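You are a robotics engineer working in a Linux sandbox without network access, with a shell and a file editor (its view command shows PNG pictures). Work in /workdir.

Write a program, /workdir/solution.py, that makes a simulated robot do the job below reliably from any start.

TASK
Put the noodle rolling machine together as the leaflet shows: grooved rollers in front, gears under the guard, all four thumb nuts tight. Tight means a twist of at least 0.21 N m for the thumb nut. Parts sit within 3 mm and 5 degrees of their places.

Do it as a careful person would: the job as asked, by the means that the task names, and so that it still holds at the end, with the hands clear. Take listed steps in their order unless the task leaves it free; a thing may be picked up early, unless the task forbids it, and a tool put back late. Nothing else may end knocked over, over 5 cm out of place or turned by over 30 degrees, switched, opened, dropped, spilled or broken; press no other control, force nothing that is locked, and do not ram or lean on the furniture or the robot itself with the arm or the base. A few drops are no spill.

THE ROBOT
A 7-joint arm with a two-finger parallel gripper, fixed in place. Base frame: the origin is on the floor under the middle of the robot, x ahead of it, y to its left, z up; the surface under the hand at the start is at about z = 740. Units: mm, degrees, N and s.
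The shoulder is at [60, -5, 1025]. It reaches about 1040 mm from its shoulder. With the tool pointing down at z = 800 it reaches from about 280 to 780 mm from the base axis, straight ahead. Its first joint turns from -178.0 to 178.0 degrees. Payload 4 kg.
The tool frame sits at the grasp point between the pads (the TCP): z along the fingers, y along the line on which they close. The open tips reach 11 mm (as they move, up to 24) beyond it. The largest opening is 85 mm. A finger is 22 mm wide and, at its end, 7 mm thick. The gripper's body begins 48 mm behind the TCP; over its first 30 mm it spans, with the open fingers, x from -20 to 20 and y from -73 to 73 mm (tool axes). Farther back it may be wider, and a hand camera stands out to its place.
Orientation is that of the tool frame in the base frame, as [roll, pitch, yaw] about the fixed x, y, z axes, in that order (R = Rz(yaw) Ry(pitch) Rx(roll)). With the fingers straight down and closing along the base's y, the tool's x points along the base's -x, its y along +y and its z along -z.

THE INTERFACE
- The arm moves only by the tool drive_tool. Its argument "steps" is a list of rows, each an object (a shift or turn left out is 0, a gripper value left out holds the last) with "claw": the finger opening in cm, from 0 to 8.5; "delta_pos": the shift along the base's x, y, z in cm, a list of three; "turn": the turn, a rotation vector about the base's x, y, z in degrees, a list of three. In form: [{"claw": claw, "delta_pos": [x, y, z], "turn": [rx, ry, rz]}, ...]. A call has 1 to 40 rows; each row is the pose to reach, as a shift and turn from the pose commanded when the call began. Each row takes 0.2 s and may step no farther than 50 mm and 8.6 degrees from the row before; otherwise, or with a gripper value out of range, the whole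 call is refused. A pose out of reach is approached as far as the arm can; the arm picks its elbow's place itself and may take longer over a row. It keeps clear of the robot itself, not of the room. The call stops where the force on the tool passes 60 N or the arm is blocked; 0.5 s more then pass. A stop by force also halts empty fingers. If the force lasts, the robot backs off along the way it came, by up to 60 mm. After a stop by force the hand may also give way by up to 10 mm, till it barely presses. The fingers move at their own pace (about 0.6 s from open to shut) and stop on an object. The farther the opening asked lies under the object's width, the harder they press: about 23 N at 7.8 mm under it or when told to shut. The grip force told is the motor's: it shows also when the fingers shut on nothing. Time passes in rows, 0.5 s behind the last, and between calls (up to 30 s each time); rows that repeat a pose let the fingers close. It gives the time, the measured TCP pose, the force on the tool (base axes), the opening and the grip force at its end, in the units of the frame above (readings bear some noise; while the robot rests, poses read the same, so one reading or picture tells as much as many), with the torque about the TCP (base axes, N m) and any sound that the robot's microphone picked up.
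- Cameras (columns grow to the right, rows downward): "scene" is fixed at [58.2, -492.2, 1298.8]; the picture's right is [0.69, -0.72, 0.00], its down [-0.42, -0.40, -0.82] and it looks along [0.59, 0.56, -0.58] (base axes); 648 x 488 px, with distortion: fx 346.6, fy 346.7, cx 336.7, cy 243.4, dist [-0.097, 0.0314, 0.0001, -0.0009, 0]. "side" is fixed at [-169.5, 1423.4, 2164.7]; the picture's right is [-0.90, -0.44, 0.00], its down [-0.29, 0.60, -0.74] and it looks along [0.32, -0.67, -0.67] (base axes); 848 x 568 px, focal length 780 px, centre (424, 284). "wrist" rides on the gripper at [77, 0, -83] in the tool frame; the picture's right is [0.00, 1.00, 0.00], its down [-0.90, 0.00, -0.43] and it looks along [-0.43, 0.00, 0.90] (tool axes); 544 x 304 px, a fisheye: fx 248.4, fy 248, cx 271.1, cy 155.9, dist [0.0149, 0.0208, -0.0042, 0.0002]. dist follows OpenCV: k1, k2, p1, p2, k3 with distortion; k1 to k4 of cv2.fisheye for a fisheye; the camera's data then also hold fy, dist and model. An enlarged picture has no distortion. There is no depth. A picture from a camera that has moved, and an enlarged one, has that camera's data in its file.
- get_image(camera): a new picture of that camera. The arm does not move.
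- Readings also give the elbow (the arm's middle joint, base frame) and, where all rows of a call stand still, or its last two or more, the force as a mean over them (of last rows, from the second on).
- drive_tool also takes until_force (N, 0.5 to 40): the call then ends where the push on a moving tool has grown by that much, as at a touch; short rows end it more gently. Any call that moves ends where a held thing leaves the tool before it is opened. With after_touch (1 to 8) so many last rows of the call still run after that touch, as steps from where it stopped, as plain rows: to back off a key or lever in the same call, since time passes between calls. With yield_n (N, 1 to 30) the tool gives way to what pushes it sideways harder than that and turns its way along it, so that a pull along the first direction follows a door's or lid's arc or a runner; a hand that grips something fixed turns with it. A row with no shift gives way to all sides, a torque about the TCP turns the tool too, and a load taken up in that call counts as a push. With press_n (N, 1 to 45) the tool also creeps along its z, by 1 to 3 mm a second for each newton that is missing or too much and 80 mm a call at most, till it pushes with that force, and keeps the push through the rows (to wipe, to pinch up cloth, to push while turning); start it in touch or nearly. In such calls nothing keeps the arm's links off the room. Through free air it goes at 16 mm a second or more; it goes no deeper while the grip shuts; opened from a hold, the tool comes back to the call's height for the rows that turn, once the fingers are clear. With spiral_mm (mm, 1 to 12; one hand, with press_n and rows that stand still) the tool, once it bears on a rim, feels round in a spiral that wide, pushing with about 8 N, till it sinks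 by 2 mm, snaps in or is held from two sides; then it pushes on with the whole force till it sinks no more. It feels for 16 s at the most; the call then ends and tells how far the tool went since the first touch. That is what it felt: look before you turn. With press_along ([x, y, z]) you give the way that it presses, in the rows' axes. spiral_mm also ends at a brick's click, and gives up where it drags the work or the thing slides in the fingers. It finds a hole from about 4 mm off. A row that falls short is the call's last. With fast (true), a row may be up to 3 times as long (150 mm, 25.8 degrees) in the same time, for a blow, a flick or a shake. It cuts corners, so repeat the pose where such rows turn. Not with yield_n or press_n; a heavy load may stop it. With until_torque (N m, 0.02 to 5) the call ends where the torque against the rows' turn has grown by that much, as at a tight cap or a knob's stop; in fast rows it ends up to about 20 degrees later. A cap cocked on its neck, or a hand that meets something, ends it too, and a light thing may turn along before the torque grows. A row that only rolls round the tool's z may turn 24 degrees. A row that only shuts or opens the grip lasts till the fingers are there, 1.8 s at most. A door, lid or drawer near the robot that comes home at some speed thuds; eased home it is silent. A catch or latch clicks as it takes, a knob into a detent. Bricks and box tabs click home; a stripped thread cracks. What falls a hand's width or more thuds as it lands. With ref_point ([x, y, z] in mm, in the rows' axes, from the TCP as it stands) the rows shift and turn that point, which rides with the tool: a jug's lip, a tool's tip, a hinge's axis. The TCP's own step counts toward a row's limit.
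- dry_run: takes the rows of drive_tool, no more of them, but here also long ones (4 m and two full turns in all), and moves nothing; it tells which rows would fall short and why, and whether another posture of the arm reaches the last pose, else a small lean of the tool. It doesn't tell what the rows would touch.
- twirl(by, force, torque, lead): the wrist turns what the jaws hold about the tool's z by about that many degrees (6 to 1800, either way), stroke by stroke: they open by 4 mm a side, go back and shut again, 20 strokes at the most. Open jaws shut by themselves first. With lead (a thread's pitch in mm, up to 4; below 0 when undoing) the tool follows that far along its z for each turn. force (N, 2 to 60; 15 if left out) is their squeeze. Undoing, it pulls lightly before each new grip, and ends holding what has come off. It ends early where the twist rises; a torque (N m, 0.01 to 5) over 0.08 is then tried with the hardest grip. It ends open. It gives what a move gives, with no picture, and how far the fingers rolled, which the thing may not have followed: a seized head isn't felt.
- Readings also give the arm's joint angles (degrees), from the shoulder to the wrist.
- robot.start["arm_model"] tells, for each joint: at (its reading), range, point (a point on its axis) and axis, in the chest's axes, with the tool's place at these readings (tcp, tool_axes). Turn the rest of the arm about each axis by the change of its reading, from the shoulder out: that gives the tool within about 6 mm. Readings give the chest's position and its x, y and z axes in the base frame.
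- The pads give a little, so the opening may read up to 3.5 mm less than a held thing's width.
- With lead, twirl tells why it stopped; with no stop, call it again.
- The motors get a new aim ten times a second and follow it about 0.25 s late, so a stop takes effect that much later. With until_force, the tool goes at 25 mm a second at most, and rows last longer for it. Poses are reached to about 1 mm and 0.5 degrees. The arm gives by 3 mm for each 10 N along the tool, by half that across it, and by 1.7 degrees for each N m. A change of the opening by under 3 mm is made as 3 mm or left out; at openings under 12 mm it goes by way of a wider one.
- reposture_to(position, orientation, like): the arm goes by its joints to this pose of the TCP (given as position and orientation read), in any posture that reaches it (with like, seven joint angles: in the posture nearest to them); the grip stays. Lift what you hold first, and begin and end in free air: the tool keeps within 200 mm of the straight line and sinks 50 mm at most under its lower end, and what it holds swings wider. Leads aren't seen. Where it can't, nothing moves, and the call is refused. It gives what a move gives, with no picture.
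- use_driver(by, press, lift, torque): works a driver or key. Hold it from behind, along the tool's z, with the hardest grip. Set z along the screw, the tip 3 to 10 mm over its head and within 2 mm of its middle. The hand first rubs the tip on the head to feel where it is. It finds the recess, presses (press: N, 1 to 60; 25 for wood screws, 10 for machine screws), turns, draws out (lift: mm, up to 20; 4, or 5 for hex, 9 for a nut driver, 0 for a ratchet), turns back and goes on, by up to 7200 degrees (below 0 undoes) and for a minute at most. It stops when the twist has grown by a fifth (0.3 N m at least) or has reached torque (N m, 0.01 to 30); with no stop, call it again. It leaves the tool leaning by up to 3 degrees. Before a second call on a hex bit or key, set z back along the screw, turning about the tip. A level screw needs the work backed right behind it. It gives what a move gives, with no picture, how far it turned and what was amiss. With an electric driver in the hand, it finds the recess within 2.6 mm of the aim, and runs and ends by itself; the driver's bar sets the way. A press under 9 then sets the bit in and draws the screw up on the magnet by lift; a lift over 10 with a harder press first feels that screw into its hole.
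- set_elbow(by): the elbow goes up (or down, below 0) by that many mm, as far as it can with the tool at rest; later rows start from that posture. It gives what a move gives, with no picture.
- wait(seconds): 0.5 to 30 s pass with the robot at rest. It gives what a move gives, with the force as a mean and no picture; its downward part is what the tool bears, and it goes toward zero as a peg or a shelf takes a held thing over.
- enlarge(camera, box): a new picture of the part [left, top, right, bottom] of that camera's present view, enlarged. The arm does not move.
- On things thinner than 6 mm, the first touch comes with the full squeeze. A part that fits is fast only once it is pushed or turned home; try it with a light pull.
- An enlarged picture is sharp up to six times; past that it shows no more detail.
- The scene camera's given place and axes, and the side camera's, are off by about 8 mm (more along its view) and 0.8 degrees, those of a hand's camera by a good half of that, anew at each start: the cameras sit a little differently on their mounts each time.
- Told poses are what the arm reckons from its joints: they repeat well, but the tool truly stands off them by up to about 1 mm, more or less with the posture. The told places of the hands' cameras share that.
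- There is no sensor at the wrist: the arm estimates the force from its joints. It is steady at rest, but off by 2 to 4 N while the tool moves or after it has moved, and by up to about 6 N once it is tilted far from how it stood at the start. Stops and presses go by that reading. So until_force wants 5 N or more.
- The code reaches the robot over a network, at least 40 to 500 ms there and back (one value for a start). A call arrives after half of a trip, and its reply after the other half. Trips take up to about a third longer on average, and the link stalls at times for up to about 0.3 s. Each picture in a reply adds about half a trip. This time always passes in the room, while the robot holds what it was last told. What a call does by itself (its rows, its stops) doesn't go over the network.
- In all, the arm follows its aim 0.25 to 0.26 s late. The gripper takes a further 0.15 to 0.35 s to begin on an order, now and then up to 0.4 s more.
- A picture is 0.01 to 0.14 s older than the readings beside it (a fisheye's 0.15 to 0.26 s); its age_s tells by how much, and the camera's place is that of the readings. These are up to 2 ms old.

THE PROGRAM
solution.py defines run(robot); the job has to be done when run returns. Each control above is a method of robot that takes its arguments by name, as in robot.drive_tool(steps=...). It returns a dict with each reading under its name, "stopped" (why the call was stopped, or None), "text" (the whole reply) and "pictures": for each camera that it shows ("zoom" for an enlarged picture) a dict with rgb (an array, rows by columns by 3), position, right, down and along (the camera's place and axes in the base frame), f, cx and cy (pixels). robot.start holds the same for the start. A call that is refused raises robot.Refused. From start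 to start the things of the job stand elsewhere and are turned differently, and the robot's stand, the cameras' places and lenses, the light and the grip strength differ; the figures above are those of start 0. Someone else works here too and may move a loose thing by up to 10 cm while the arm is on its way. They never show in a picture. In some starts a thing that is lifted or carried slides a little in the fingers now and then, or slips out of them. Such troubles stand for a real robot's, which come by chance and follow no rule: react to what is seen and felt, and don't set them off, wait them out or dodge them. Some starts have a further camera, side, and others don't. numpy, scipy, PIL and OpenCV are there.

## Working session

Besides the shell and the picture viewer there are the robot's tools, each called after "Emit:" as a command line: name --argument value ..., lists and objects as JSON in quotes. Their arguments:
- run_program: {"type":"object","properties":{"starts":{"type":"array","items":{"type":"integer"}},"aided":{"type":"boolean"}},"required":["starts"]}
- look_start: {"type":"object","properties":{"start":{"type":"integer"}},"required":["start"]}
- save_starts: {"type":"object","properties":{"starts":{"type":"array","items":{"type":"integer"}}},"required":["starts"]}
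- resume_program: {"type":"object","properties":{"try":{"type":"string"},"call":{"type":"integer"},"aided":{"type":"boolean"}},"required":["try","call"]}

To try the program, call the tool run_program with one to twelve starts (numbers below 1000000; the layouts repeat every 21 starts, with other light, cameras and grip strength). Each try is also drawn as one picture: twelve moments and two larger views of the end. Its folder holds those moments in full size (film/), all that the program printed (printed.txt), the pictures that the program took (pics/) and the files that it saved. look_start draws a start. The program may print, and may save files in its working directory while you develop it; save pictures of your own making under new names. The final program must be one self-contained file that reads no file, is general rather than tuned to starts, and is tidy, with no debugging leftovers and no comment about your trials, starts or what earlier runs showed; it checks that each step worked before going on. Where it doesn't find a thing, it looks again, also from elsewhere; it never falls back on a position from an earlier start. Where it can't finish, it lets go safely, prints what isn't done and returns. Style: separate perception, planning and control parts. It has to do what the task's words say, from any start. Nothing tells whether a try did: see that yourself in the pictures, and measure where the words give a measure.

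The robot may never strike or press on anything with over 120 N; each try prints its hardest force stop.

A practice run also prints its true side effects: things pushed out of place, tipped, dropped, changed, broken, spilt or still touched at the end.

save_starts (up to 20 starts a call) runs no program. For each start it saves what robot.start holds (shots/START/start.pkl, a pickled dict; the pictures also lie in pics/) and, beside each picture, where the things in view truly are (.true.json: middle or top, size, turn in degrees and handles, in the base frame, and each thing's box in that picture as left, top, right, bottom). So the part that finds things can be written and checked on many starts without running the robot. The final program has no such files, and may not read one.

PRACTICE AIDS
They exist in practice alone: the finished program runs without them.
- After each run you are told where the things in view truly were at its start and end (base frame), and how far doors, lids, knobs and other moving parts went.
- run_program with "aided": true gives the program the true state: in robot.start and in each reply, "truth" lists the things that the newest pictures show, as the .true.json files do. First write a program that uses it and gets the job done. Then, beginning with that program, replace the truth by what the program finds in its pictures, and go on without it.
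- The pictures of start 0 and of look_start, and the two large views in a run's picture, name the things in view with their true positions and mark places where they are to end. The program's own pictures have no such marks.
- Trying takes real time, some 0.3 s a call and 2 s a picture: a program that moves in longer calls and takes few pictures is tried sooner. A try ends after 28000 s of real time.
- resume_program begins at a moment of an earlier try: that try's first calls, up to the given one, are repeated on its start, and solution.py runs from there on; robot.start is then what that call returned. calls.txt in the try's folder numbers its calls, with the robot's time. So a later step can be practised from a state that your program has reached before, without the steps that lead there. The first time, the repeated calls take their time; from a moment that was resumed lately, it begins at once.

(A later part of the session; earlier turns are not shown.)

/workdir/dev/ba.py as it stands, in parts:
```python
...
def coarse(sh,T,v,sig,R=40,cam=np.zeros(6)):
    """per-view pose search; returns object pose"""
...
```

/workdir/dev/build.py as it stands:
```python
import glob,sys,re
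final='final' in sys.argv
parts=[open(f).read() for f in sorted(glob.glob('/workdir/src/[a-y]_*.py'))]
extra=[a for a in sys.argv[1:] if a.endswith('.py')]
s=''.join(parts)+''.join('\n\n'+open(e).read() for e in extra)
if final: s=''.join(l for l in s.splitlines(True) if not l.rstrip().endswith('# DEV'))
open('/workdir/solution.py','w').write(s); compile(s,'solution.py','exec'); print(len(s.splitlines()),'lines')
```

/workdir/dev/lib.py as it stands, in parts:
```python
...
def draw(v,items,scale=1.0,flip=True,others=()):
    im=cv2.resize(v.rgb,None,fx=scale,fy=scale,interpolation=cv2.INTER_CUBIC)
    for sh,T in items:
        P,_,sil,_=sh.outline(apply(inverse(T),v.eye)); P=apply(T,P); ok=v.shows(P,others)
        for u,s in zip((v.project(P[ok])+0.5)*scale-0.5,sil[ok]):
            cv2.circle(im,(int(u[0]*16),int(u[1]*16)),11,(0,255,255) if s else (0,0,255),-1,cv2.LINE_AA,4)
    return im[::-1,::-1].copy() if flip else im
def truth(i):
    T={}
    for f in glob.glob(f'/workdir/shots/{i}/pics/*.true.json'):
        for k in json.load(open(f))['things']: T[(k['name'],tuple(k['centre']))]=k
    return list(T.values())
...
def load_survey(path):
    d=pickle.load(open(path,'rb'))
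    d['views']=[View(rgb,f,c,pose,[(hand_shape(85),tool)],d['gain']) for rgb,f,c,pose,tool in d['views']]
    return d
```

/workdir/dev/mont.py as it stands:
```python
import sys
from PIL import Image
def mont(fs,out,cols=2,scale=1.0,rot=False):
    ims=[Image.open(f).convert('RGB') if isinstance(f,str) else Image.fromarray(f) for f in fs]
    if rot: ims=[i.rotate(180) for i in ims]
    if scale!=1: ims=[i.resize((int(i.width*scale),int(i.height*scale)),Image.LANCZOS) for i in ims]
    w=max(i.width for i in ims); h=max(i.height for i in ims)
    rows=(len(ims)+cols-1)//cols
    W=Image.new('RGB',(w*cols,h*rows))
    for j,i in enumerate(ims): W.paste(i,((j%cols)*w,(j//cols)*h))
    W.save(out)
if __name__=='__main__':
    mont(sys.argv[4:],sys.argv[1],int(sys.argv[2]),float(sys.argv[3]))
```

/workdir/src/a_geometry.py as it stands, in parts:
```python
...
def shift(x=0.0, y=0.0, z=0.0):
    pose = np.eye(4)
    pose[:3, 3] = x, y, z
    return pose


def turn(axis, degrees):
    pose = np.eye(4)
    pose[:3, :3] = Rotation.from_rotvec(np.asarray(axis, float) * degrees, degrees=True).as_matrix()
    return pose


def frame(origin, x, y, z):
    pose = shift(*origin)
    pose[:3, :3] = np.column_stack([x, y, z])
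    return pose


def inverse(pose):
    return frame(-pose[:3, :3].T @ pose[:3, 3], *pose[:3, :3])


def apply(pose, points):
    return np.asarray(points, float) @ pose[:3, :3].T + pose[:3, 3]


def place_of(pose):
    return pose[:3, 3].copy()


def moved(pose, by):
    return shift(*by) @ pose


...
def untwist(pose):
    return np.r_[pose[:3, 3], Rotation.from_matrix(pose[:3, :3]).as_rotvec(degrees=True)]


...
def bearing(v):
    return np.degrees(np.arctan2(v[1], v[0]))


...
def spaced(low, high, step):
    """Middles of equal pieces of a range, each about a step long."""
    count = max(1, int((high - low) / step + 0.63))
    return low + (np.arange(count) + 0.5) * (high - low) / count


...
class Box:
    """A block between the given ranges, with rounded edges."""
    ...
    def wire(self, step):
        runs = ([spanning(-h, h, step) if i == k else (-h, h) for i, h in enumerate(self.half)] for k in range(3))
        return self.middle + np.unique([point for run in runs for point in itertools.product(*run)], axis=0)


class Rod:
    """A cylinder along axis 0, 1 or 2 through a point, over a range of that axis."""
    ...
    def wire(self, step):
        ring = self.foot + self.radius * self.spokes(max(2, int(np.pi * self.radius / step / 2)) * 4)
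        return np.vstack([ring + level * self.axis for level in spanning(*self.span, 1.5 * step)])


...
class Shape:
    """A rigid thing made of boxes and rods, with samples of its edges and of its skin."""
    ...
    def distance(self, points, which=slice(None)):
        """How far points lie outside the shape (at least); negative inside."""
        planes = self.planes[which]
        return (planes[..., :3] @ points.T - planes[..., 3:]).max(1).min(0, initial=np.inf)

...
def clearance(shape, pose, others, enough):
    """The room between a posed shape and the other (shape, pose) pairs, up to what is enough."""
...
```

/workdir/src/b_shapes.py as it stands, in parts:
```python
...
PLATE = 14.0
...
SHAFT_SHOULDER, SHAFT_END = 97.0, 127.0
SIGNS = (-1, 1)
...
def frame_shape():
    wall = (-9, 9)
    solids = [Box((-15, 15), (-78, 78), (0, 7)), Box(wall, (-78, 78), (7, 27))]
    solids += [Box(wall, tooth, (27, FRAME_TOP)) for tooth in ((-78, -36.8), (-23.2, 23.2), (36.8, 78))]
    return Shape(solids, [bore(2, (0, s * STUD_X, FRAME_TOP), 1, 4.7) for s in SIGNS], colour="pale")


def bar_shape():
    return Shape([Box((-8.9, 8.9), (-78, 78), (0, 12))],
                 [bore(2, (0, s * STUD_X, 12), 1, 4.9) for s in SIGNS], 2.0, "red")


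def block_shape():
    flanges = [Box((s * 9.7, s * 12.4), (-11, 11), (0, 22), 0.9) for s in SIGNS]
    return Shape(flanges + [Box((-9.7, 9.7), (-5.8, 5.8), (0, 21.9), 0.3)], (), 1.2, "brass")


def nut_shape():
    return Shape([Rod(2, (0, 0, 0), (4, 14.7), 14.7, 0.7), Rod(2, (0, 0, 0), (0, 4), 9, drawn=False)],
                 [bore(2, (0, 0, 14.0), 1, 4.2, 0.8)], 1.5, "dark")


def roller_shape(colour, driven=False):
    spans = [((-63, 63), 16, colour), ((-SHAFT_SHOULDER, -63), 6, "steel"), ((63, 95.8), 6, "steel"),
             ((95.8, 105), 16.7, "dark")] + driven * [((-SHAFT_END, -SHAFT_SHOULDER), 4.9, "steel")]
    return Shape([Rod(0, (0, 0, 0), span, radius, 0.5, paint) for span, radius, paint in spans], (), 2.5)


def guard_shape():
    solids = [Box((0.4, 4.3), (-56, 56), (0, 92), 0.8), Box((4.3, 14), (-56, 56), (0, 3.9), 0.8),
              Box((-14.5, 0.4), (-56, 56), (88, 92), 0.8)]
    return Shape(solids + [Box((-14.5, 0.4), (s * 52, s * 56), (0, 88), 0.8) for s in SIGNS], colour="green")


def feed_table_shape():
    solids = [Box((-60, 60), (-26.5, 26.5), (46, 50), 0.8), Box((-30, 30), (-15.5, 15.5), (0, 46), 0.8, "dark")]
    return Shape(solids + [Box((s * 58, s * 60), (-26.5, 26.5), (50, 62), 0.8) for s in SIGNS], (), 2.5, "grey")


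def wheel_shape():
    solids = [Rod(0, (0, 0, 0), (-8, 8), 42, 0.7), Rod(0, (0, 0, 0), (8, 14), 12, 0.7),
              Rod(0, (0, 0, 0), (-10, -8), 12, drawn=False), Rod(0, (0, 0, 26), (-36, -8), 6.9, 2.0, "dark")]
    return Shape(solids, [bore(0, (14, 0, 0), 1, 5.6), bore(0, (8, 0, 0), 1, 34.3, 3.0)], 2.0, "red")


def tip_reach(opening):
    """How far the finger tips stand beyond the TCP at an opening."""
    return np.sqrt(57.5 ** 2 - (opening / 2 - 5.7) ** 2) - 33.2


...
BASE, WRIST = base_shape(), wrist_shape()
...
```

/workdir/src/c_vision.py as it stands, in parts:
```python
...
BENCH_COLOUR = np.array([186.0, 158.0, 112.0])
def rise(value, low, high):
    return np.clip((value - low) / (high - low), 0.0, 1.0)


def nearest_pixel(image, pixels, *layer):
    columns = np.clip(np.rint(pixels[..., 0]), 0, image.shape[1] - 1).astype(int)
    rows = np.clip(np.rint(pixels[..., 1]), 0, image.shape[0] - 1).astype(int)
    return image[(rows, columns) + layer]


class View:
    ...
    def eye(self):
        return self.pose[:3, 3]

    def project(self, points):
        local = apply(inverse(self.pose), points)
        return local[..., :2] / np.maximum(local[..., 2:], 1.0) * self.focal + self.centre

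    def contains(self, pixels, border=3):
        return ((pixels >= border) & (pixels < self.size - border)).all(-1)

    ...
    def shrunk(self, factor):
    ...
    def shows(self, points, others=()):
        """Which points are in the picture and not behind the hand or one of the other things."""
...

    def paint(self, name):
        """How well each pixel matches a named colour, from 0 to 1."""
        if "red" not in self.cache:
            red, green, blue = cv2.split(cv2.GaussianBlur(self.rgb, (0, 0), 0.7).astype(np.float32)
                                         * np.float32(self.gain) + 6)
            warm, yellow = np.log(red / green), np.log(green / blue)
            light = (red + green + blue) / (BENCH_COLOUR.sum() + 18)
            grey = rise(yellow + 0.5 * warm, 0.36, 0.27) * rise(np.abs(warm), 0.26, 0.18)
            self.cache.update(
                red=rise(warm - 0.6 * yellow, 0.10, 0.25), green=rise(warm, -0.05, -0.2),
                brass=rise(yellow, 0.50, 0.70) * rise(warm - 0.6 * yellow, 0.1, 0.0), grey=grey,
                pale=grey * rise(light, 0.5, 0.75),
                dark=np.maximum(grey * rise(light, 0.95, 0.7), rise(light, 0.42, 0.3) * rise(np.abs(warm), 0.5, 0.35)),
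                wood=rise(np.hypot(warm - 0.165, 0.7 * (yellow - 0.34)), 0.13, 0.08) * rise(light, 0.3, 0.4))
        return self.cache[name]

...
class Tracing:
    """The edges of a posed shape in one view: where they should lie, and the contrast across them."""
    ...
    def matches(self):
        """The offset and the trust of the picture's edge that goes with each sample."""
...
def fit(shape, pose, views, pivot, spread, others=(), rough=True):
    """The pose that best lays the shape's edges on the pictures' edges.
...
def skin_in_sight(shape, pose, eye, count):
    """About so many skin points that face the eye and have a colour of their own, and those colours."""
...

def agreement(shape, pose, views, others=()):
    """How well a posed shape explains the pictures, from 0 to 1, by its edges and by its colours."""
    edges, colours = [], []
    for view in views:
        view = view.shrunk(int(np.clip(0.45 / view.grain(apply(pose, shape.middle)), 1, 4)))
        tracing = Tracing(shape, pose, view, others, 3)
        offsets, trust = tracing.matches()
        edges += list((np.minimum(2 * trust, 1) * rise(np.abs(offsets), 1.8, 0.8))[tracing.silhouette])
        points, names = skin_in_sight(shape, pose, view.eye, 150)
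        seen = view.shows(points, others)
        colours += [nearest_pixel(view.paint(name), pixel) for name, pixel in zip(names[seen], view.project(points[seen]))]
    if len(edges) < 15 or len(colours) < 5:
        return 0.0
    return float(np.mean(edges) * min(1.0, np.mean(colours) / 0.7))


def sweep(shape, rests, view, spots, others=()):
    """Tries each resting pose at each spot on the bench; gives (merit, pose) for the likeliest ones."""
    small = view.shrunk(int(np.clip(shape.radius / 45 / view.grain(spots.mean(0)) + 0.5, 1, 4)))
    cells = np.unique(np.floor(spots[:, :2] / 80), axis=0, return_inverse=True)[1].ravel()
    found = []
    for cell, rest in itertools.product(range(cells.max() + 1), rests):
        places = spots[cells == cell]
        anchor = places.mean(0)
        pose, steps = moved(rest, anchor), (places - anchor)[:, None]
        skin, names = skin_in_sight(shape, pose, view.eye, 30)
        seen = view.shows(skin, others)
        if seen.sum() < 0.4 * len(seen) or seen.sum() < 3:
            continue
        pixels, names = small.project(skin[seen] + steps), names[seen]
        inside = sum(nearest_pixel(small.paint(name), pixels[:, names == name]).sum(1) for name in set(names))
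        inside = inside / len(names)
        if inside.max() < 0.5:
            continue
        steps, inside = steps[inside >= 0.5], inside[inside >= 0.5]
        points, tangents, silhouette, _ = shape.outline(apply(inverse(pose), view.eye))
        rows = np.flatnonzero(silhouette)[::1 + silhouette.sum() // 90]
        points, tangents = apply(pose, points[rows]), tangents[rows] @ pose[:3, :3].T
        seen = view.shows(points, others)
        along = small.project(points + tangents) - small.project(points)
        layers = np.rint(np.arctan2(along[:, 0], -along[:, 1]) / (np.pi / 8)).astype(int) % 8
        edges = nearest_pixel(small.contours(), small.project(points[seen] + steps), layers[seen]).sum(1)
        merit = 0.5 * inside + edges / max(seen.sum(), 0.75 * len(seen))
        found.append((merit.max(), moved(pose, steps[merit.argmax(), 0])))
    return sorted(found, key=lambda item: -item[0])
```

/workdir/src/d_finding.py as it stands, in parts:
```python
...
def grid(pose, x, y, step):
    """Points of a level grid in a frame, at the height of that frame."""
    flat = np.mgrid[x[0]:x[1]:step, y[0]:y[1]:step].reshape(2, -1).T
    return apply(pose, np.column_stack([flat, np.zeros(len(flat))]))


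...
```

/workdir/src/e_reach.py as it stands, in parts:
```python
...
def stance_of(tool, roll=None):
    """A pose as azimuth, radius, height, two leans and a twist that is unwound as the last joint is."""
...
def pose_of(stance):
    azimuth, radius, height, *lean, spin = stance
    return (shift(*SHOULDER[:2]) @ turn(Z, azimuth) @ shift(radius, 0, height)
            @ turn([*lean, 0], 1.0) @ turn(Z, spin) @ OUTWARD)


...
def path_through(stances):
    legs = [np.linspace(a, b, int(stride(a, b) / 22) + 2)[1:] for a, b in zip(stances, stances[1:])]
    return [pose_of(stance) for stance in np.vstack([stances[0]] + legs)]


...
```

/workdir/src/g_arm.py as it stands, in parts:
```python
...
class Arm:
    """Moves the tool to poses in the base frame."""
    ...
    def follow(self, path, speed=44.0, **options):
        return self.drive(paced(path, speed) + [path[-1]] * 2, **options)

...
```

```bash
cd /workdir; cat > dev/x_noise.py <<'E'
def run(robot):
    np.set_printoptions(precision=1,suppress=True,linewidth=200)
    arm=Arm(robot); T=pose_of([10,500,1080,0,0,30])
    arm.follow(path_through([stance_of(arm.tool,arm.roll),stance_of(T)]))
    def rel(d,n=1,hold=2,**kw):
        rows=[dict(delta_pos=list(np.array(d)*(i+1)/n/10)) for i in range(n)]; rows+=[rows[-1]]*hold
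        arm.reply=robot.drive_tool(steps=rows,**kw)
    for name,d,n,hold,kw in (('0.05',(0,0,.05),1,2,{}),('0.3',(0,0,.3),1,2,{}),('1',(0,0,1),1,2,{}),('5',(0,0,5),2,2,{}),('5 hold 8',(0,0,5),2,8,{}),('30',(0,0,30),2,2,{}),('5 force',(0,0,5),2,2,dict(until_force=8)),('5 yield',(0,0,5),2,2,dict(yield_n=8))):
        ref=arm.tool; E=[]
        for k in range(14):
            s=(-1)**k; rel(np.array(d)*s,n,hold,**kw); ref=moved(ref,np.array(d)*s); E.append(untwist(inverse(ref)@arm.tool))
        E=np.array(E); print(name,'std',np.round(E.std(0)*100),'diff std',np.round(np.diff(E,axis=0).std(0)*100),'x',E[:,0],'z',E[:,2])
E
python dev/build.py dev/x_noise.py
```

```text
939 lines
```

Emit:
run_program --starts '[4]' --aided true

```text
start 4: the program ran to its end; ended at 165 s after 113 calls; force stops 0; side effects: none; picture: runs/010_start4/film.png
truly, at the start (base frame, mm): side frame middle [541.0, 345.0, 787.0], turned -36.0 degrees; clamp bar middle [391.0, 246.0, 746.0], turned -137.0 degrees; side frame middle [621.0, 341.0, 787.0], turned -45.0 degrees; clamp bar middle [452.0, 261.0, 746.0], turned 49.0 degrees; grooved roller middle [25.0, 598.0, 764.0], turned -44.0 degrees; grooved roller middle [67.0, 643.0, 764.0], turned -44.0 degrees; smooth roller middle [110.0, 688.0, 764.0], turned -44.0 degrees; drive roller middle [142.0, 743.0, 764.0], turned -44.0 degrees; bearing block middle [644.0, 214.0, 751.0], turned 54.0 degrees; bearing block middle [627.0, 271.0, 751.0], turned -5.0 degrees; bearing block middle [462.0, 570.0, 751.0], turned 117.0 degrees; bearing block middle [351.0, 222.0, 751.0], turned -11.0 degrees; gear guard middle [718.0, 292.0, 786.0], turned -170.0 degrees; feed table middle [233.0, 866.0, 771.0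], turned -160.0 degrees; hand wheel middle [420.0, 611.0, 782.0], turned -126.0 degrees; thumb nut middle [484.0, 166.0, 747.0], turned -50.0 degrees
truly, at the end (base frame, mm): side frame middle [541.0, 345.0, 787.0], turned -36.0 degrees; clamp bar middle [391.0, 246.0, 746.0], turned -137.0 degrees; side frame middle [621.0, 341.0, 787.0], turned -45.0 degrees; clamp bar middle [452.0, 261.0, 746.0], turned 49.0 degrees; grooved roller middle [25.0, 598.0, 764.0], turned -44.0 degrees; grooved roller middle [67.0, 643.0, 764.0], turned -44.0 degrees; smooth roller middle [110.0, 688.0, 764.0], turned -44.0 degrees; drive roller middle [142.0, 743.0, 764.0], turned -44.0 degrees; bearing block middle [644.0, 214.0, 751.0], turned 54.0 degrees; bearing block middle [627.0, 271.0, 751.0], turned -5.0 degrees; bearing block middle [462.0, 570.0, 751.0], turned 117.0 degrees; bearing block middle [351.0, 222.0, 751.0], turned -11.0 degrees; gear guard middle [718.0, 292.0, 786.0], turned -170.0 degrees; feed table middle [233.0, 866.0, 771.0], turned -160.0 degrees; hand wheel middle [420.0, 611.0, 782.0], turned -126.0 degrees; thumb nut middle [484.0, 166.0, 747.0], turned -50.0 degrees
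0.05 std [2. 2. 4. 0. 0. 0.] diff std [3. 3. 7. 0. 0. 0.] x [-0.  -0.  -0.  -0.  -0.  -0.  -0.   0.1 -0.  -0.  -0.  -0.  -0.  -0. ] z [-0.   0.   0.1 -0.1  0.1  0.   0.1 -0.   0.1  0.   0.1  0.   0.1  0. ]
0.3 std [ 3.  2. 15.  0.  0.  0.] diff std [ 4.  4. 30.  0.  0.  0.] x [0.  0.  0.  0.1 0.  0.  0.1 0.  0.  0.  0.  0.  0.  0. ] z [ 0.3  0.   0.3 -0.   0.3  0.   0.3  0.   0.3  0.   0.3  0.   0.3  0. ]
1 std [ 9. 14. 18.  0.  0.  3.] diff std [13. 19. 13.  0.  0.  6.] x [ 0.1 -0.1  0.  -0.   0.  -0.1 -0.1 -0.1  0.2  0.1  0.1  0.1 -0.1  0.1] z [ 0.1 -0.1 -0.  -0.1 -0.  -0.2 -0.2 -0.4 -0.4 -0.3 -0.3 -0.2 -0.5 -0.5]
5 std [15. 15. 25.  0.  3.  4.] diff std [17. 18. 41.  0.  4.  7.] x [-0.2 -0.1 -0.4 -0.3 -0.1 -0.  -0.1  0.  -0.2 -0.1 -0.4 -0.2 -0.1  0.1] z [ 0.1 -0.2  0.  -0.2  0.  -0.2  0.1  0.3 -0.1  0.3  0.6 -0.3  0.3 -0.2]
5 hold 8 std [16. 24. 26.  0.  0.  3.] diff std [20. 33. 46.  0.  0.  6.] x [-0.2 -0.  -0.2 -0.2 -0.4  0.  -0.2 -0.   0.1 -0.  -0.3 -0.3 -0.5 -0.2] z [ 0.5 -0.1  0.6 -0.1  0.6 -0.   0.2  0.5  0.3  0.7  0.4  0.4  0.6  0.2]
30 std [32. 22. 27.  0.  4.  5.] diff std [50. 34. 44.  0.  7.  9.] x [-0.1 -0.2 -0.3  0.1 -0.3  0.   0.  -0.9 -0.1 -0.3 -0.9 -0.2 -0.7 -0.4] z [ 0.5  0.6  0.1  0.7  0.2  0.2  0.3  0.  -0.1  0.7  0.   0.5  0.3  0.7]
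5 force std [25. 30. 25.  0.  0.  5.] diff std [17. 35. 28.  0.  0.  7.] x [ 0.2  0.2  0.4  0.6  0.5  0.7  0.4  0.4  0.3 -0.1 -0.  -0.1 -0.   0.1] z [-0.  -0.3 -0.7 -0.8 -0.7 -0.9 -0.7 -0.6 -0.7 -0.7 -0.3 -0.6 -0.3 -0.9]
5 yield std [18. 27. 29.  0.  0.  3.] diff std [23. 37. 42.  0.  0.  6.] x [ 0.1  0.1  0.1 -0.2  0.4 -0.  -0.1  0.2  0.2  0.2  0.2  0.3  0.4  0.5] z [0.5 0.1 0.3 0.6 0.3 0.5 1.2 0.4 0.8 0.3 0.6 0.1 0.2 0.2]
```

```bash
cd /workdir; python - <<'E'
p='src/b_shapes.py'; s=open(p).read()
s=s.replace('''def tip_reach(''','''def rack_shape():
    solids = [Box((s * 74, s * 84), (-124, 124), (0, 18)) for s in SIGNS]
    solids += [Box((-74, 74), (s * 114, s * 122), (0, 8)) for s in SIGNS]
    for s, t, y in itertools.product(SIGNS, SIGNS, (-93, -31, 31, 93)):
        solids.append(Box((s * 74, s * 84), (y + t * 7.5, y + t * 12.5), (18, 30), drawn=False))
    return Shape(solids, step=4.0, colour="pale")


def wheel_stand_shape():
    walls = [Box((s * 9.5, s * 13.5), (-28, 28), (4, 20)) for s in SIGNS]
    return Shape([Box((-27, 27), (-35, 35), (0, 4))] + walls, step=2.0, colour="pale")


def leaflet_shape():
    """The board, upright in its own frame, and the room that its prop takes behind it."""
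    return Shape([Box((0, 3), (-210, 210), (0, 297), colour="pale"),
                  Box((3, 170), (-208, 208), (20, 295), colour="steel", drawn=False)], step=8.0)


def tip_reach(''')
open(p,'w').write(s)
E
cd dev; cat >> lib.py <<'E'
SH={'side frame':frame_shape(),'clamp bar':bar_shape(),'bearing block':block_shape(),'thumb nut':nut_shape(),'grooved roller':roller_shape('brass'),'smooth roller':roller_shape('grey'),'drive roller':roller_shape('grey',True),'gear guard':guard_shape(),'feed table':feed_table_shape(),'hand wheel':wheel_shape()}
def truth_poses(i):
    out=[]
    for k in truth(i):
        sh=SH[k['name']]; out.append((k['name'],shift(*k['centre'])@turn(Z,k['yaw'])@shift(*-sh.middle)))
    return out
def surveys():
    out={}
    for f in sorted(glob.glob('/workdir/runs/*/survey.pkl')): out[int(f.split('start')[1].split('/')[0])]=f
    return out
E
cat > t2.py <<'E'
from lib import *
from collections import defaultdict
D=defaultdict(list)
def feats(v,P):
    c=nearest_pixel(cv2.GaussianBlur(v.rgb,(0,0),0.7),v.project(P)).astype(float)*v.gain+6
    return np.c_[np.log(c[:,0]/c[:,1]),np.log(c[:,1]/c[:,2]),c.sum(1)/(BENCH_COLOUR.sum()+18)]
for i,f in surveys().items():
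    d=load_survey(f); M=d['M']; TP=truth_poses(i); V=d['views'][8:]
    allo=[(BASE,M),(leaflet_shape(),M@shift(190,-10,-14)@turn(Y,30))]
    for n,T in TP:
        o=allo+[(SH[m],U) for m,U in TP if U is not T]
        for v in V:
            P,names=skin_in_sight(SH[n],T,v.eye,100); ok=v.shows(P,o)
            for c in set(names[ok]): D[n+' '+c].append(np.c_[feats(v,P[ok&(names==c)]),np.full((ok&(names==c)).sum(),i)])
    for v in V:
        P=grid(M@shift(z=-14),(-200,370),(-570,570),15); P=P[v.shows(P,allo+[(SH[m],U) for m,U in TP])]; D['wood'].append(np.c_[feats(v,P),np.full(len(P),i)])
        P=grid(M@shift(z=30),(405,430),(-570,570),15); P=P[v.shows(P,allo)]; D['wall'].append(np.c_[feats(v,P),np.full(len(P),i)])
        P=grid(M@shift(z=-14),(-320,-240),(-570,570),15); P=P[v.shows(P,allo)]; D['floor'].append(np.c_[feats(v,P),np.full(len(P),i)])
for k in sorted(D):
    A=np.vstack(D[k]); q=np.percentile(A[:,:3],[5,20,50,80,95],axis=0)
    print('%-22s'%k,'warm',q[:,0],'yel',q[:,1],'light',q[:,2])
    if k in('wood','wall','side frame pale','feed table grey','smooth roller grey'):
        m=np.array([np.median(A[A[:,3]==i,:3],axis=0) for i in surveys()]); print('      w',m[:,0],'y',m[:,1],'l',m[:,2])
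E
python t2.py
```

```text
bearing block brass    warm [0.03 0.14 0.22 0.29 0.39] yel [0.41 0.61 0.85 1.03 1.29] light [0.44 0.57 0.97 1.34 1.64]
clamp bar red          warm [0.39 0.47 0.55 0.68 0.75] yel [0.1  0.12 0.14 0.18 0.3 ] light [0.46 0.73 0.85 0.98 1.07]
drive roller dark      warm [-0.01  0.01  0.04  0.1   0.15] yel [0.07 0.08 0.12 0.23 0.31] light [0.29 0.33 0.41 0.54 0.69]
drive roller grey      warm [-0.02 -0.    0.02  0.06  0.1 ] yel [0.04 0.08 0.11 0.17 0.22] light [0.69 0.86 1.05 1.52 1.98]
feed table dark        warm [0.09 0.13 0.16 0.18 0.32] yel [0.12 0.24 0.33 0.38 0.42] light [0.19 0.23 0.27 0.41 0.74]
feed table grey        warm [-0.03 -0.01  0.01  0.02  0.09] yel [0.04 0.07 0.09 0.11 0.21] light [0.91 1.16 1.33 1.63 1.98]
      w [-0.03  0.01  0.03  0.01  0.    0.01 -0.01 -0.01  0.01  0.01] y [0.11 0.09 0.08 0.11 0.08 0.09 0.09 0.11 0.08 0.09] l [1.33 1.19 1.42 1.17 1.51 1.22 1.26 1.36 1.75 1.37]
floor                  warm [-0.03 -0.01  0.    0.02  0.05] yel [0.03 0.04 0.06 0.09 0.14] light [0.2  0.39 0.49 0.56 0.63]
gear guard green       warm [-0.56 -0.49 -0.36 -0.22 -0.04] yel [0.28 0.35 0.4  0.47 0.52] light [0.32 0.41 0.59 0.7  0.83]
grooved roller brass   warm [0.09 0.22 0.27 0.32 0.39] yel [0.46 0.78 1.04 1.2  1.4 ] light [0.45 0.53 0.69 0.94 1.43]
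grooved roller dark    warm [-0.01  0.01  0.04  0.09  0.14] yel [0.07 0.08 0.12 0.21 0.31] light [0.29 0.32 0.4  0.52 0.65]
hand wheel dark        warm [0.01 0.12 0.17 0.83 1.02] yel [0.09 0.15 0.27 0.34 0.37] light [0.3  0.46 0.67 0.88 1.06]
hand wheel red         warm [0.34 0.62 0.86 0.98 1.19] yel [0.12 0.16 0.22 0.32 0.41] light [0.26 0.42 0.61 0.75 0.88]
side frame pale        warm [0.02 0.04 0.06 0.09 0.11] yel [0.17 0.19 0.23 0.27 0.29] light [0.6  0.81 1.06 1.55 1.7 ]
      w [0.03 0.07 0.07 0.06 0.07 0.07 0.06 0.04 0.07 0.06] y [0.24 0.22 0.24 0.22 0.24 0.24 0.24 0.22 0.22 0.22] l [1.12 0.87 1.05 1.1  1.05 0.98 1.04 1.12 1.14 1.05]
smooth roller dark     warm [-0.01  0.01  0.03  0.1   0.15] yel [0.06 0.08 0.11 0.22 0.32] light [0.29 0.34 0.41 0.51 0.64]
smooth roller grey     warm [-0.02 -0.    0.02  0.09  0.16] yel [0.04 0.07 0.12 0.21 0.37] light [0.65 0.79 1.05 1.57 1.96]
      w [-0.01  0.02  0.03  0.02  0.02  0.02  0.01  0.    0.02  0.02] y [0.13 0.11 0.12 0.12 0.12 0.12 0.12 0.12 0.12 0.11] l [1.12 1.05 1.04 1.02 1.02 0.97 1.05 1.1  1.11 1.06]
thumb nut dark         warm [-0.02  0.01  0.02  0.1   0.15] yel [0.06 0.08 0.1  0.22 0.33] light [0.27 0.48 0.6  0.66 0.75]
wall                   warm [0.01 0.03 0.04 0.05 0.06] yel [0.14 0.15 0.16 0.17 0.18] light [0.91 1.03 1.14 1.22 1.31]
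      w [0.01 0.04 0.05 0.04 0.04 0.04 0.03 0.02 0.05 0.04] y [0.17 0.15 0.16 0.16 0.17 0.17 0.16 0.17 0.16 0.15] l [1.19 1.06 1.13 1.15 1.12 1.02 1.15 1.29 1.15 1.18]
wood                   warm [0.09 0.13 0.14 0.16 0.17] yel [0.23 0.31 0.33 0.35 0.37] light [0.69 0.9  1.03 1.13 1.25]
      w [0.11 0.15 0.14 0.15 0.15 0.15 0.14 0.14 0.15 0.14] y [0.34 0.32 0.33 0.33 0.33 0.33 0.33 0.34 0.33 0.32] l [1.08 0.98 1.06 1.   1.04 0.96 1.06 1.02 1.06 1.03]
```

```bash
cd /workdir; python - <<'E'
p='src/c_vision.py'; s=open(p).read()
a=s.index('            grey = rise(yellow + 0.5'); b=s.index('        return self.cache[name]')
s=s[:a]+'''            tint, redness = yellow + 0.5 * np.abs(warm), warm - 0.6 * yellow
            plain = rise(tint, 0.37, 0.31)
            self.cache.update(
                red=rise(redness, 0.10, 0.25), green=rise(warm, -0.05, -0.2),
                brass=rise(yellow, 0.42, 0.58) * rise(redness, 0.1, 0.0) * rise(warm, -0.15, -0.05),
                pale=plain * rise(light, 0.45, 0.65), grey=rise(tint, 0.30, 0.20) * rise(light, 0.5, 0.7),
                dark=np.maximum(plain * rise(light, 0.95, 0.7), rise(light, 0.42, 0.3) * rise(np.abs(warm), 0.5, 0.35)),
                wood=rise(np.hypot(warm - 0.15, 0.7 * (yellow - 0.34)), 0.1, 0.06) * rise(light, 0.3, 0.4))
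'''+s[b:]
s=s.replace('''    def paint(self, name):''','''    def unexplained(self, name, others):
        """The pixels of a colour that none of the known things accounts for."""
        mask = (self.paint(name) > 0.5).astype(np.uint8)
        for shape, pose in self.screens + list(others):
            for solid in shape.solids:
                corners = apply(pose, solid.wire(1000 if isinstance(solid, Box) else solid.radius / 3))
                if apply(inverse(self.pose), corners)[:, 2].min() > 2:
                    cv2.fillConvexPoly(mask, cv2.convexHull(np.rint(self.project(corners)).astype(np.int32)), 0)
        return cv2.morphologyEx(mask, cv2.MORPH_OPEN, np.ones((4, 4)))

    def paint(self, name):''')
s=s.replace('''def sweep(shape, rests, view, spots, others=()):''','''def coarse(shape, view, point):
    """The view, made as coarse as a search for the shape allows."""
    return view.shrunk(int(np.clip(max(shape.radius / 45, 0.8) / view.grain(point) + 0.5, 1, 5)))


def sweep(shape, rests, view, spots, others=()):''')
s=s.replace("    small = view.shrunk(int(np.clip(shape.radius / 45 / view.grain(spots.mean(0)) + 0.5, 1, 4)))\n","    small = coarse(shape, view, spots.mean(0))\n")
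open(p,'w').write(s)
p='src/b_shapes.py'; s=open(p).read()
s+='''

def resting(shape, tilt=np.eye(4), lift=0.0):
    """The pose of a tilted shape that rests on the bench, its middle over the origin."""
    middle = apply(tilt, shape.middle)
    return shift(-middle[0], -middle[1], lift - apply(tilt, shape.wire)[:, 2].min()) @ tilt


@dataclass(eq=False)
class Kind:
    """A sort of thing: how it looks, how it may lie, and how well that fixes its pose."""
    name: str
    count: int
    shape: Shape
    colour: str
    period: float
    usual: list
    fallen: list = ()
    play: tuple = (3, 3, 0.7, 0.3, 0.3, 4)
    telltale: Shape = None


def kind_of(name, count, shape, colour, period, falls=(), **more):
    return Kind(name, count, shape, colour, period, [resting(shape)], [resting(shape, tilt) for tilt in falls], **more)


def roller_kind(name, count, colour, driven=False):
    shape = roller_shape(colour, driven)
    spigot = Shape([Rod(0, (0, 0, 0), (-SHAFT_END, -SHAFT_SHOULDER - 5), 4.9, 0.5)], step=1.0) if driven else None
    return Kind(name, count, shape, colour, 360, [resting(shape, lift=7.3)], [resting(shape)],
                (3, 3, 2, 0.01, 0.5, 2), spigot)


def wheel_kind():
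    shape = wheel_shape()
    rests = [resting(shape, turn(X, roll)) for roll in range(0, 360, 30)] + [resting(shape, turn(Y, -66))]
    flat = [resting(shape, turn(Y, 79) @ turn(X, roll)) for roll in range(0, 360, 45)]
    return Kind("hand wheel", 1, shape, "red", 360, rests, flat, (3, 3, 2, 12, 3, 6))


FRAME = kind_of("side frame", 2, frame_shape(), "pale", 180, [turn(Y, 93.7), turn(Y, -93.7)])
BAR = kind_of("clamp bar", 2, bar_shape(), "red", 180, [turn(Y, 90)])
BLOCK = kind_of("bearing block", 4, block_shape(), "brass", 180, [turn(X, 90), turn(Y, 90)], play=(2, 2, 0.7, 0.3, 0.3, 6))
NUT = kind_of("thumb nut", 4, nut_shape(), "dark", 1, [turn(X, 180)], play=(2, 2, 0.7, 0.3, 0.3, 0.01))
GUARD = kind_of("gear guard", 1, guard_shape(), "green", 360, [turn(Y, 96.3), turn(Y, -90)])
FEED_TABLE = kind_of("feed table", 1, feed_table_shape(), "grey", 180, [turn(X, 180), turn(X, 76.5), turn(X, -76.5)])
GROOVED, SMOOTH = roller_kind("grooved roller", 2, "brass"), roller_kind("smooth roller", 1, "grey")
DRIVE, WHEEL = roller_kind("drive roller", 1, "grey", True), wheel_kind()
RACK = kind_of("roller rack", 1, rack_shape(), "pale", 180)
STAND = kind_of("wheel stand", 1, wheel_stand_shape(), "pale", 180)
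LEAFLET = leaflet_shape()
PARTS = [GUARD, WHEEL, BAR, FRAME, GROOVED, DRIVE, SMOOTH, FEED_TABLE, BLOCK, NUT]


@dataclass(eq=False)
class Thing:
    kind: Kind
    pose: np.ndarray
    fitted: bool = False

    @property
    def body(self):
        return self.kind.shape, self.pose

    @property
    def middle(self):
        return apply(self.pose, self.kind.shape.middle)
'''
open(p,'w').write(s)
p='src/d_finding.py'; s=open(p).read()
s+='''

def bench_limits(views, machine):
    """The ranges of x and y, in the machine's frame, that the bench top spans."""
    xs, ys = np.arange(-400, 600, 5), np.arange(-900, 900, 5)
    spots = grid(machine @ shift(z=-PLATE), (-400, 600), (-900, 900), 5)
    wood = sum(nearest_pixel(view.paint("wood"), view.project(spots)) * view.contains(view.project(spots)) for view in views)
    wood = cv2.morphologyEx((wood.reshape(len(xs), -1) > 0.7).astype(np.uint8), cv2.MORPH_OPEN, np.ones((3, 3)))
    _, labels, stats, _ = cv2.connectedComponentsWithStats(wood)
    top = labels == 1 + stats[1:, cv2.CC_STAT_AREA].argmax()
    return xs[top.sum(1) > 25][[0, -1]], ys[top.sum(0) > 20][[0, -1]]


def find_leaflet(views, machine):
    """The pose of the leaflet's board, which leans behind the base."""
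    lean = turn(Y, 30)
    rim = np.vstack([np.linspace((0, -1, 0), (0, 1, 0), 24)] + [np.linspace((0, s, 0), (0, s, 1), 12) for s in SIGNS])
    inner, outer = (apply(lean, rim * [0, 210 - inset, 100] + [0, 0, inset]) for inset in (5, -5))
    spots = grid(machine @ shift(z=-PLATE), (120, 280), (-120, 120), 3)
    best = (-np.inf, None)
    for yaw in range(-8, 9):
        rest, merit = frame((0, 0, 0), *(machine @ turn(Z, yaw))[:3, :3].T), 0
        for view, (points, colour) in itertools.product(views, ((inner, "pale"), (outer, "wood"))):
            pixels = view.project(spots[:, None] + apply(rest, points))
            merit = merit + ((nearest_pixel(view.paint(colour), pixels) - 0.5) * view.contains(pixels)).sum(1)
        best = max(best, (merit.max(), moved(rest, spots[merit.argmax()])), key=lambda item: item[0])
    return fit(LEAFLET, best[1] @ lean, views, best[1], (4, 4, 0.7, 0.1, 1, 1))


def level_frame(pose):
    """The upright frame at a pose's origin that is turned as the pose is."""
    return shift(*place_of(pose)) @ turn(Z, bearing(pose[:3, 0]))


def sightings(kind, pose, views, others):
    """The three views at most that show most of a thing."""
    shares = [view.shows(skin_in_sight(kind.shape, pose, view.eye, 40)[0], others).mean() for view in views]
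    return [views[k] for k in np.argsort(shares)[::-1][:3] if shares[k] > max(0.3, 0.6 * max(shares))]


def likeness(kind, pose, views, others):
    """The agreement of a thing with the views, with extra weight on what tells it from its like."""
    merit = agreement(kind.shape, pose, views, others)
    if kind.telltale is not None:
        support = np.concatenate([edge_support(kind.telltale, pose, view, others) for view in views])
        merit *= 0.6 + 0.4 * (support.mean() if len(support) > 10 else 0.5)
    return merit


def refit(kind, pose, views, others, play=1.0):
    """The refined pose of a resting thing, and its likeness."""
    pose = fit(kind.shape, pose, views, level_frame(pose), play * np.array(kind.play), others)
    return pose, likeness(kind, pose, views, others)


def search(kind, rests, views, area, others, count):
    """Up to so many things of a kind, found in an area (a level frame and its ranges of x and y)."""
    shape, guesses = kind.shape, []
    for view in views:
        grain = coarse(shape, view, place_of(area[0])).grain(place_of(area[0]))
        spots = grid(*area, 2 * grain)
        reach = 2 * int((60 if kind is RACK else 0.25 * shape.radius) / view.grain(spots[0])) + 1
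        mask = cv2.dilate(view.unexplained(kind.colour, others), np.ones((reach, reach)))
        pixels = view.project(spots + Z * apply(rests[0], shape.middle)[2] * 1.5)
        spots = spots[(nearest_pixel(mask, pixels) > 0) & view.contains(pixels)]
        yaws = spaced(0, kind.period, np.degrees(4.5 * grain / shape.radius))
        if len(spots):
            guesses += sweep(shape, [turn(Z, yaw) @ rest for yaw in yaws for rest in rests], view, spots, others)
    tried, found = [], []
    for merit, pose in sorted(guesses, key=lambda item: -item[0]):
        if merit < 0.75 or len(tried) >= 2 * count + 5:
            break
        if all(shape.distance(apply(inverse(old) @ pose, shape.sketch)).max() > 0.1 * shape.radius + 2 for old in tried):
            tried.append(pose)
            seen_in = sightings(kind, pose, views, others)
            if seen_in:
                found.append(refit(kind, pose, seen_in, others))
    things = []
    for pose, merit in sorted(found, key=lambda item: -item[1]):
        crowded = clearance(shape, pose, list(others) + [thing.body for thing in things], 0.0) < -3.5
        apart = all(np.linalg.norm(thing.middle - apply(pose, shape.middle)) > 15 for thing in things)
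        DEBUG.append((kind.name, merit, len(things) < count, crowded or not apart, pose))  # DEV
        if merit > 0.5 and apart and not crowded and len(things) < count:
            things.append(Thing(kind, pose))
    return things
DEBUG = []  # DEV
'''
open(p,'w').write(s)
p='src/c_vision.py'; s=open(p).read()
s=s.replace('''def agreement(shape''','''def edge_support(shape, pose, view, others):
    """For each sample of the silhouette, how well an edge of the picture lies on it."""
    tracing = Tracing(shape, pose, view, others, 3)
    offsets, trust = tracing.matches()
    return (np.minimum(2 * trust, 1) * rise(np.abs(offsets), 1.8, 0.8))[tracing.silhouette]


def agreement(shape''').replace('''        tracing = Tracing(shape, pose, view, others, 3)
        offsets, trust = tracing.matches()
        edges += list((np.minimum(2 * trust, 1) * rise(np.abs(offsets), 1.8, 0.8))[tracing.silhouette])
''','''        edges += list(edge_support(shape, pose, view, others))
''')
open(p,'w').write(s)
E
cd dev; cat > t_det.py <<'E'
from lib import *
S=surveys(); ims=[]
for i in ([int(a) for a in sys.argv[1:]] or S):
    d=load_survey(S[i]); M=d['M']; V=d['views'][8:]; t0=time.time(); DEBUG.clear()
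    xr,yr=bench_limits(V,M); Lf=find_leaflet(V,M)
    print(i,xr,yr,untwist(inverse(M)@Lf),'%.2f %.1fs'%(agreement(LEAFLET,Lf,V),time.time()-t0))
    fixed=[(BASE,M),(LEAFLET,Lf)]; things=[]; area=(M@shift(z=-14),xr,yr); out=''
    for k in PARTS[:7]+[RACK,STAND]+PARTS[7:]:
        t0=time.time(); n=len(DEBUG)
        f=search(k,k.usual,V,area,fixed+[t.body for t in things],k.count); things+=f
        acc=[m for _,m,o,c,p in DEBUG[n:] if any(p is t.pose for t in f)]; rej=[m for _,m,o,c,p in DEBUG[n:] if not any(p is t.pose for t in f) and not c]
        out+=' %s%s %d/%d %.0fs|'%(k.name[:4]+k.name[-2:],'' if len(f)==k.count else ' MISSING',100*min(acc,default=0),100*max(rej,default=0),time.time()-t0)
    print(out)
    for k in truth(i):
        c=[t for t in things if t.kind.name==k['name']]
        if not c: continue
        t=min(c,key=lambda t:np.linalg.norm(t.middle-k['centre'])); e=t.middle-k['centre']; dy=(bearing(t.pose[:3,0])-k['yaw']+t.kind.period/2)%t.kind.period-t.kind.period/2
        if np.linalg.norm(e)>3 or abs(dy)>3: print('   off',k['name'],e,dy)
    ims+=[draw(v,[t.body for t in things]+fixed) for v in V]
    pickle.dump(dict(M=M,leaflet=Lf,xr=xr,yr=yr,things=[(t.kind.name,t.pose) for t in things]),open(f'found{i}.pkl','wb'))
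if len(ims)<=8: mont(ims,'../pics/a.png',4,0.8)
E
(python t_det.py 0 1 2 4 5 > o1.txt & python t_det.py 7 8 14 17 19 > o2.txt; wait); cat o1.txt o2.txt
```

```text
Still running in the background as job /tmp/bash_jobs.1000/c7bc4aa64273 (pid 2206).
```

```bash
cd /workdir/dev; kill -- -$(cat /tmp/bash_jobs.1000/c7bc4aa64273/pid); cat o1.txt o2.txt; export OMP_NUM_THREADS=1 OPENBLAS_NUM_THREADS=1; timeout -s INT 150 python -u -m cProfile -s cumtime t_det.py 0 2>&1 | grep -v "^$" | head -50 | cut -c1-200
```

```text
0 [-225  395] [-595  595] [189.14 -34.49 -10.47   0.18  28.58  -0.33] 0.78 4.2s
         98400181 function calls (98383259 primitive calls) in 149.940 seconds
   Ordered by: cumulative time
   ncalls  tottime  percall  cumtime  percall filename:lineno(function)
    528/1    0.005    0.000  149.941  149.941 {built-in method builtins.exec}
        1    0.005    0.005  149.941  149.941 t_det.py:1(<module>)
        6    0.047    0.008  144.974   24.162 d_finding.py:122(search)
       39   10.658    0.273  140.079    3.592 c_vision.py:235(sweep)
    85040    5.407    0.000   69.508    0.001 c_vision.py:55(shows)
   205929   13.560    0.000   26.048    0.000 c_vision.py:34(project)
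   514827    6.036    0.000   20.723    0.000 numeric.py:1556(cross)
  1297500    5.617    0.000   20.091    0.000 a_geometry.py:45(inverse)
   226100   14.121    0.000   18.950    0.000 a_geometry.py:225(hides)
    69318    4.610    0.000   15.009    0.000 c_vision.py:198(skin_in_sight)
  1297518    2.938    0.000   14.474    0.000 a_geometry.py:39(frame)
    68596    0.322    0.000   13.323    0.000 {built-in method builtins.sum}
  1548239    3.510    0.000   13.224    0.000 numeric.py:1482(moveaxis)
  3461444   13.151    0.000   13.151    0.000 {method 'reduce' of 'numpy.ufunc' objects}
  1384800   12.789    0.000   13.109    0.000 a_geometry.py:49(apply)
   187344    5.228    0.000   12.457    0.000 c_vision.py:249(<genexpr>)
  1116690    3.751    0.000    8.892    0.000 _linalg.py:2623(norm)
   150988    5.976    0.000    8.841    0.000 c_vision.py:14(nearest_pixel)
  3096539    5.195    0.000    8.181    0.000 numeric.py:1420(normalize_axis_tuple)
   616310    2.535    0.000    7.967    0.000 a_geometry.py:22(unit)
    15722    1.576    0.000    6.428    0.000 a_geometry.py:235(outline)
  1298435    4.310    0.000    6.300    0.000 _shape_base_impl.py:628(column_stack)
  1386759    1.256    0.000    4.408    0.000 a_geometry.py:27(shift)
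        1    0.668    0.668    3.994    3.994 d_finding.py:80(find_leaflet)
       41    0.001    0.000    3.883    0.095 d_finding.py:116(refit)
       42    0.021    0.001    3.376    0.080 c_vision.py:180(fit)
  1402981    2.325    0.000    3.184    0.000 _twodim_base_impl.py:176(eye)
   422343    0.227    0.000    2.687    0.000 {method 'sum' of 'numpy.ndarray' objects}
   422343    0.133    0.000    2.460    0.000 _methods.py:49(_sum)
  1225249    0.574    0.000    2.374    0.000 {method 'any' of 'numpy.ndarray' objects}
   309757    0.179    0.000    2.233    0.000 {method 'max' of 'numpy.ndarray' objects}
      816    0.296    0.000    2.215    0.003 c_vision.py:111(__init__)
   303366    0.382    0.000    2.055    0.000 fromnumeric.py:2241(clip)
    85368    0.879    0.000    2.054    0.000 c_vision.py:38(contains)
   309757    0.108    0.000    2.054    0.000 _methods.py:41(_amax)
   229107    0.120    0.000    1.932    0.000 {method 'min' of 'numpy.ndarray' objects}
   403981    0.240    0.000    1.930    0.000 fromnumeric.py:51(_wrapfunc)
   229107    0.072    0.000    1.811    0.000 _methods.py:45(_amin)
  1225249    0.352    0.000    1.801    0.000 _methods.py:57(_any)
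       42    0.664    0.016    1.733    0.041 c_vision.py:145(rough_fit)
  6193078    1.029    0.000    1.524    0.000 numeric.py:1469(<genexpr>)
  1326128    1.464    0.000    1.464    0.000 {method 'astype' of 'numpy.ndarray' objects}
       72    0.004    0.000    1.451    0.020 __init__.py:1(<module>)
   270707    0.133    0.000    1.355    0.000 {method 'clip' of 'numpy.ndarray' objects}
   303366    1.278    0.000    1.278    0.000 _methods.py:98(_clip)
    14906    0.418    0.000    1.227    0.000 c_vision.py:94(contours)
```

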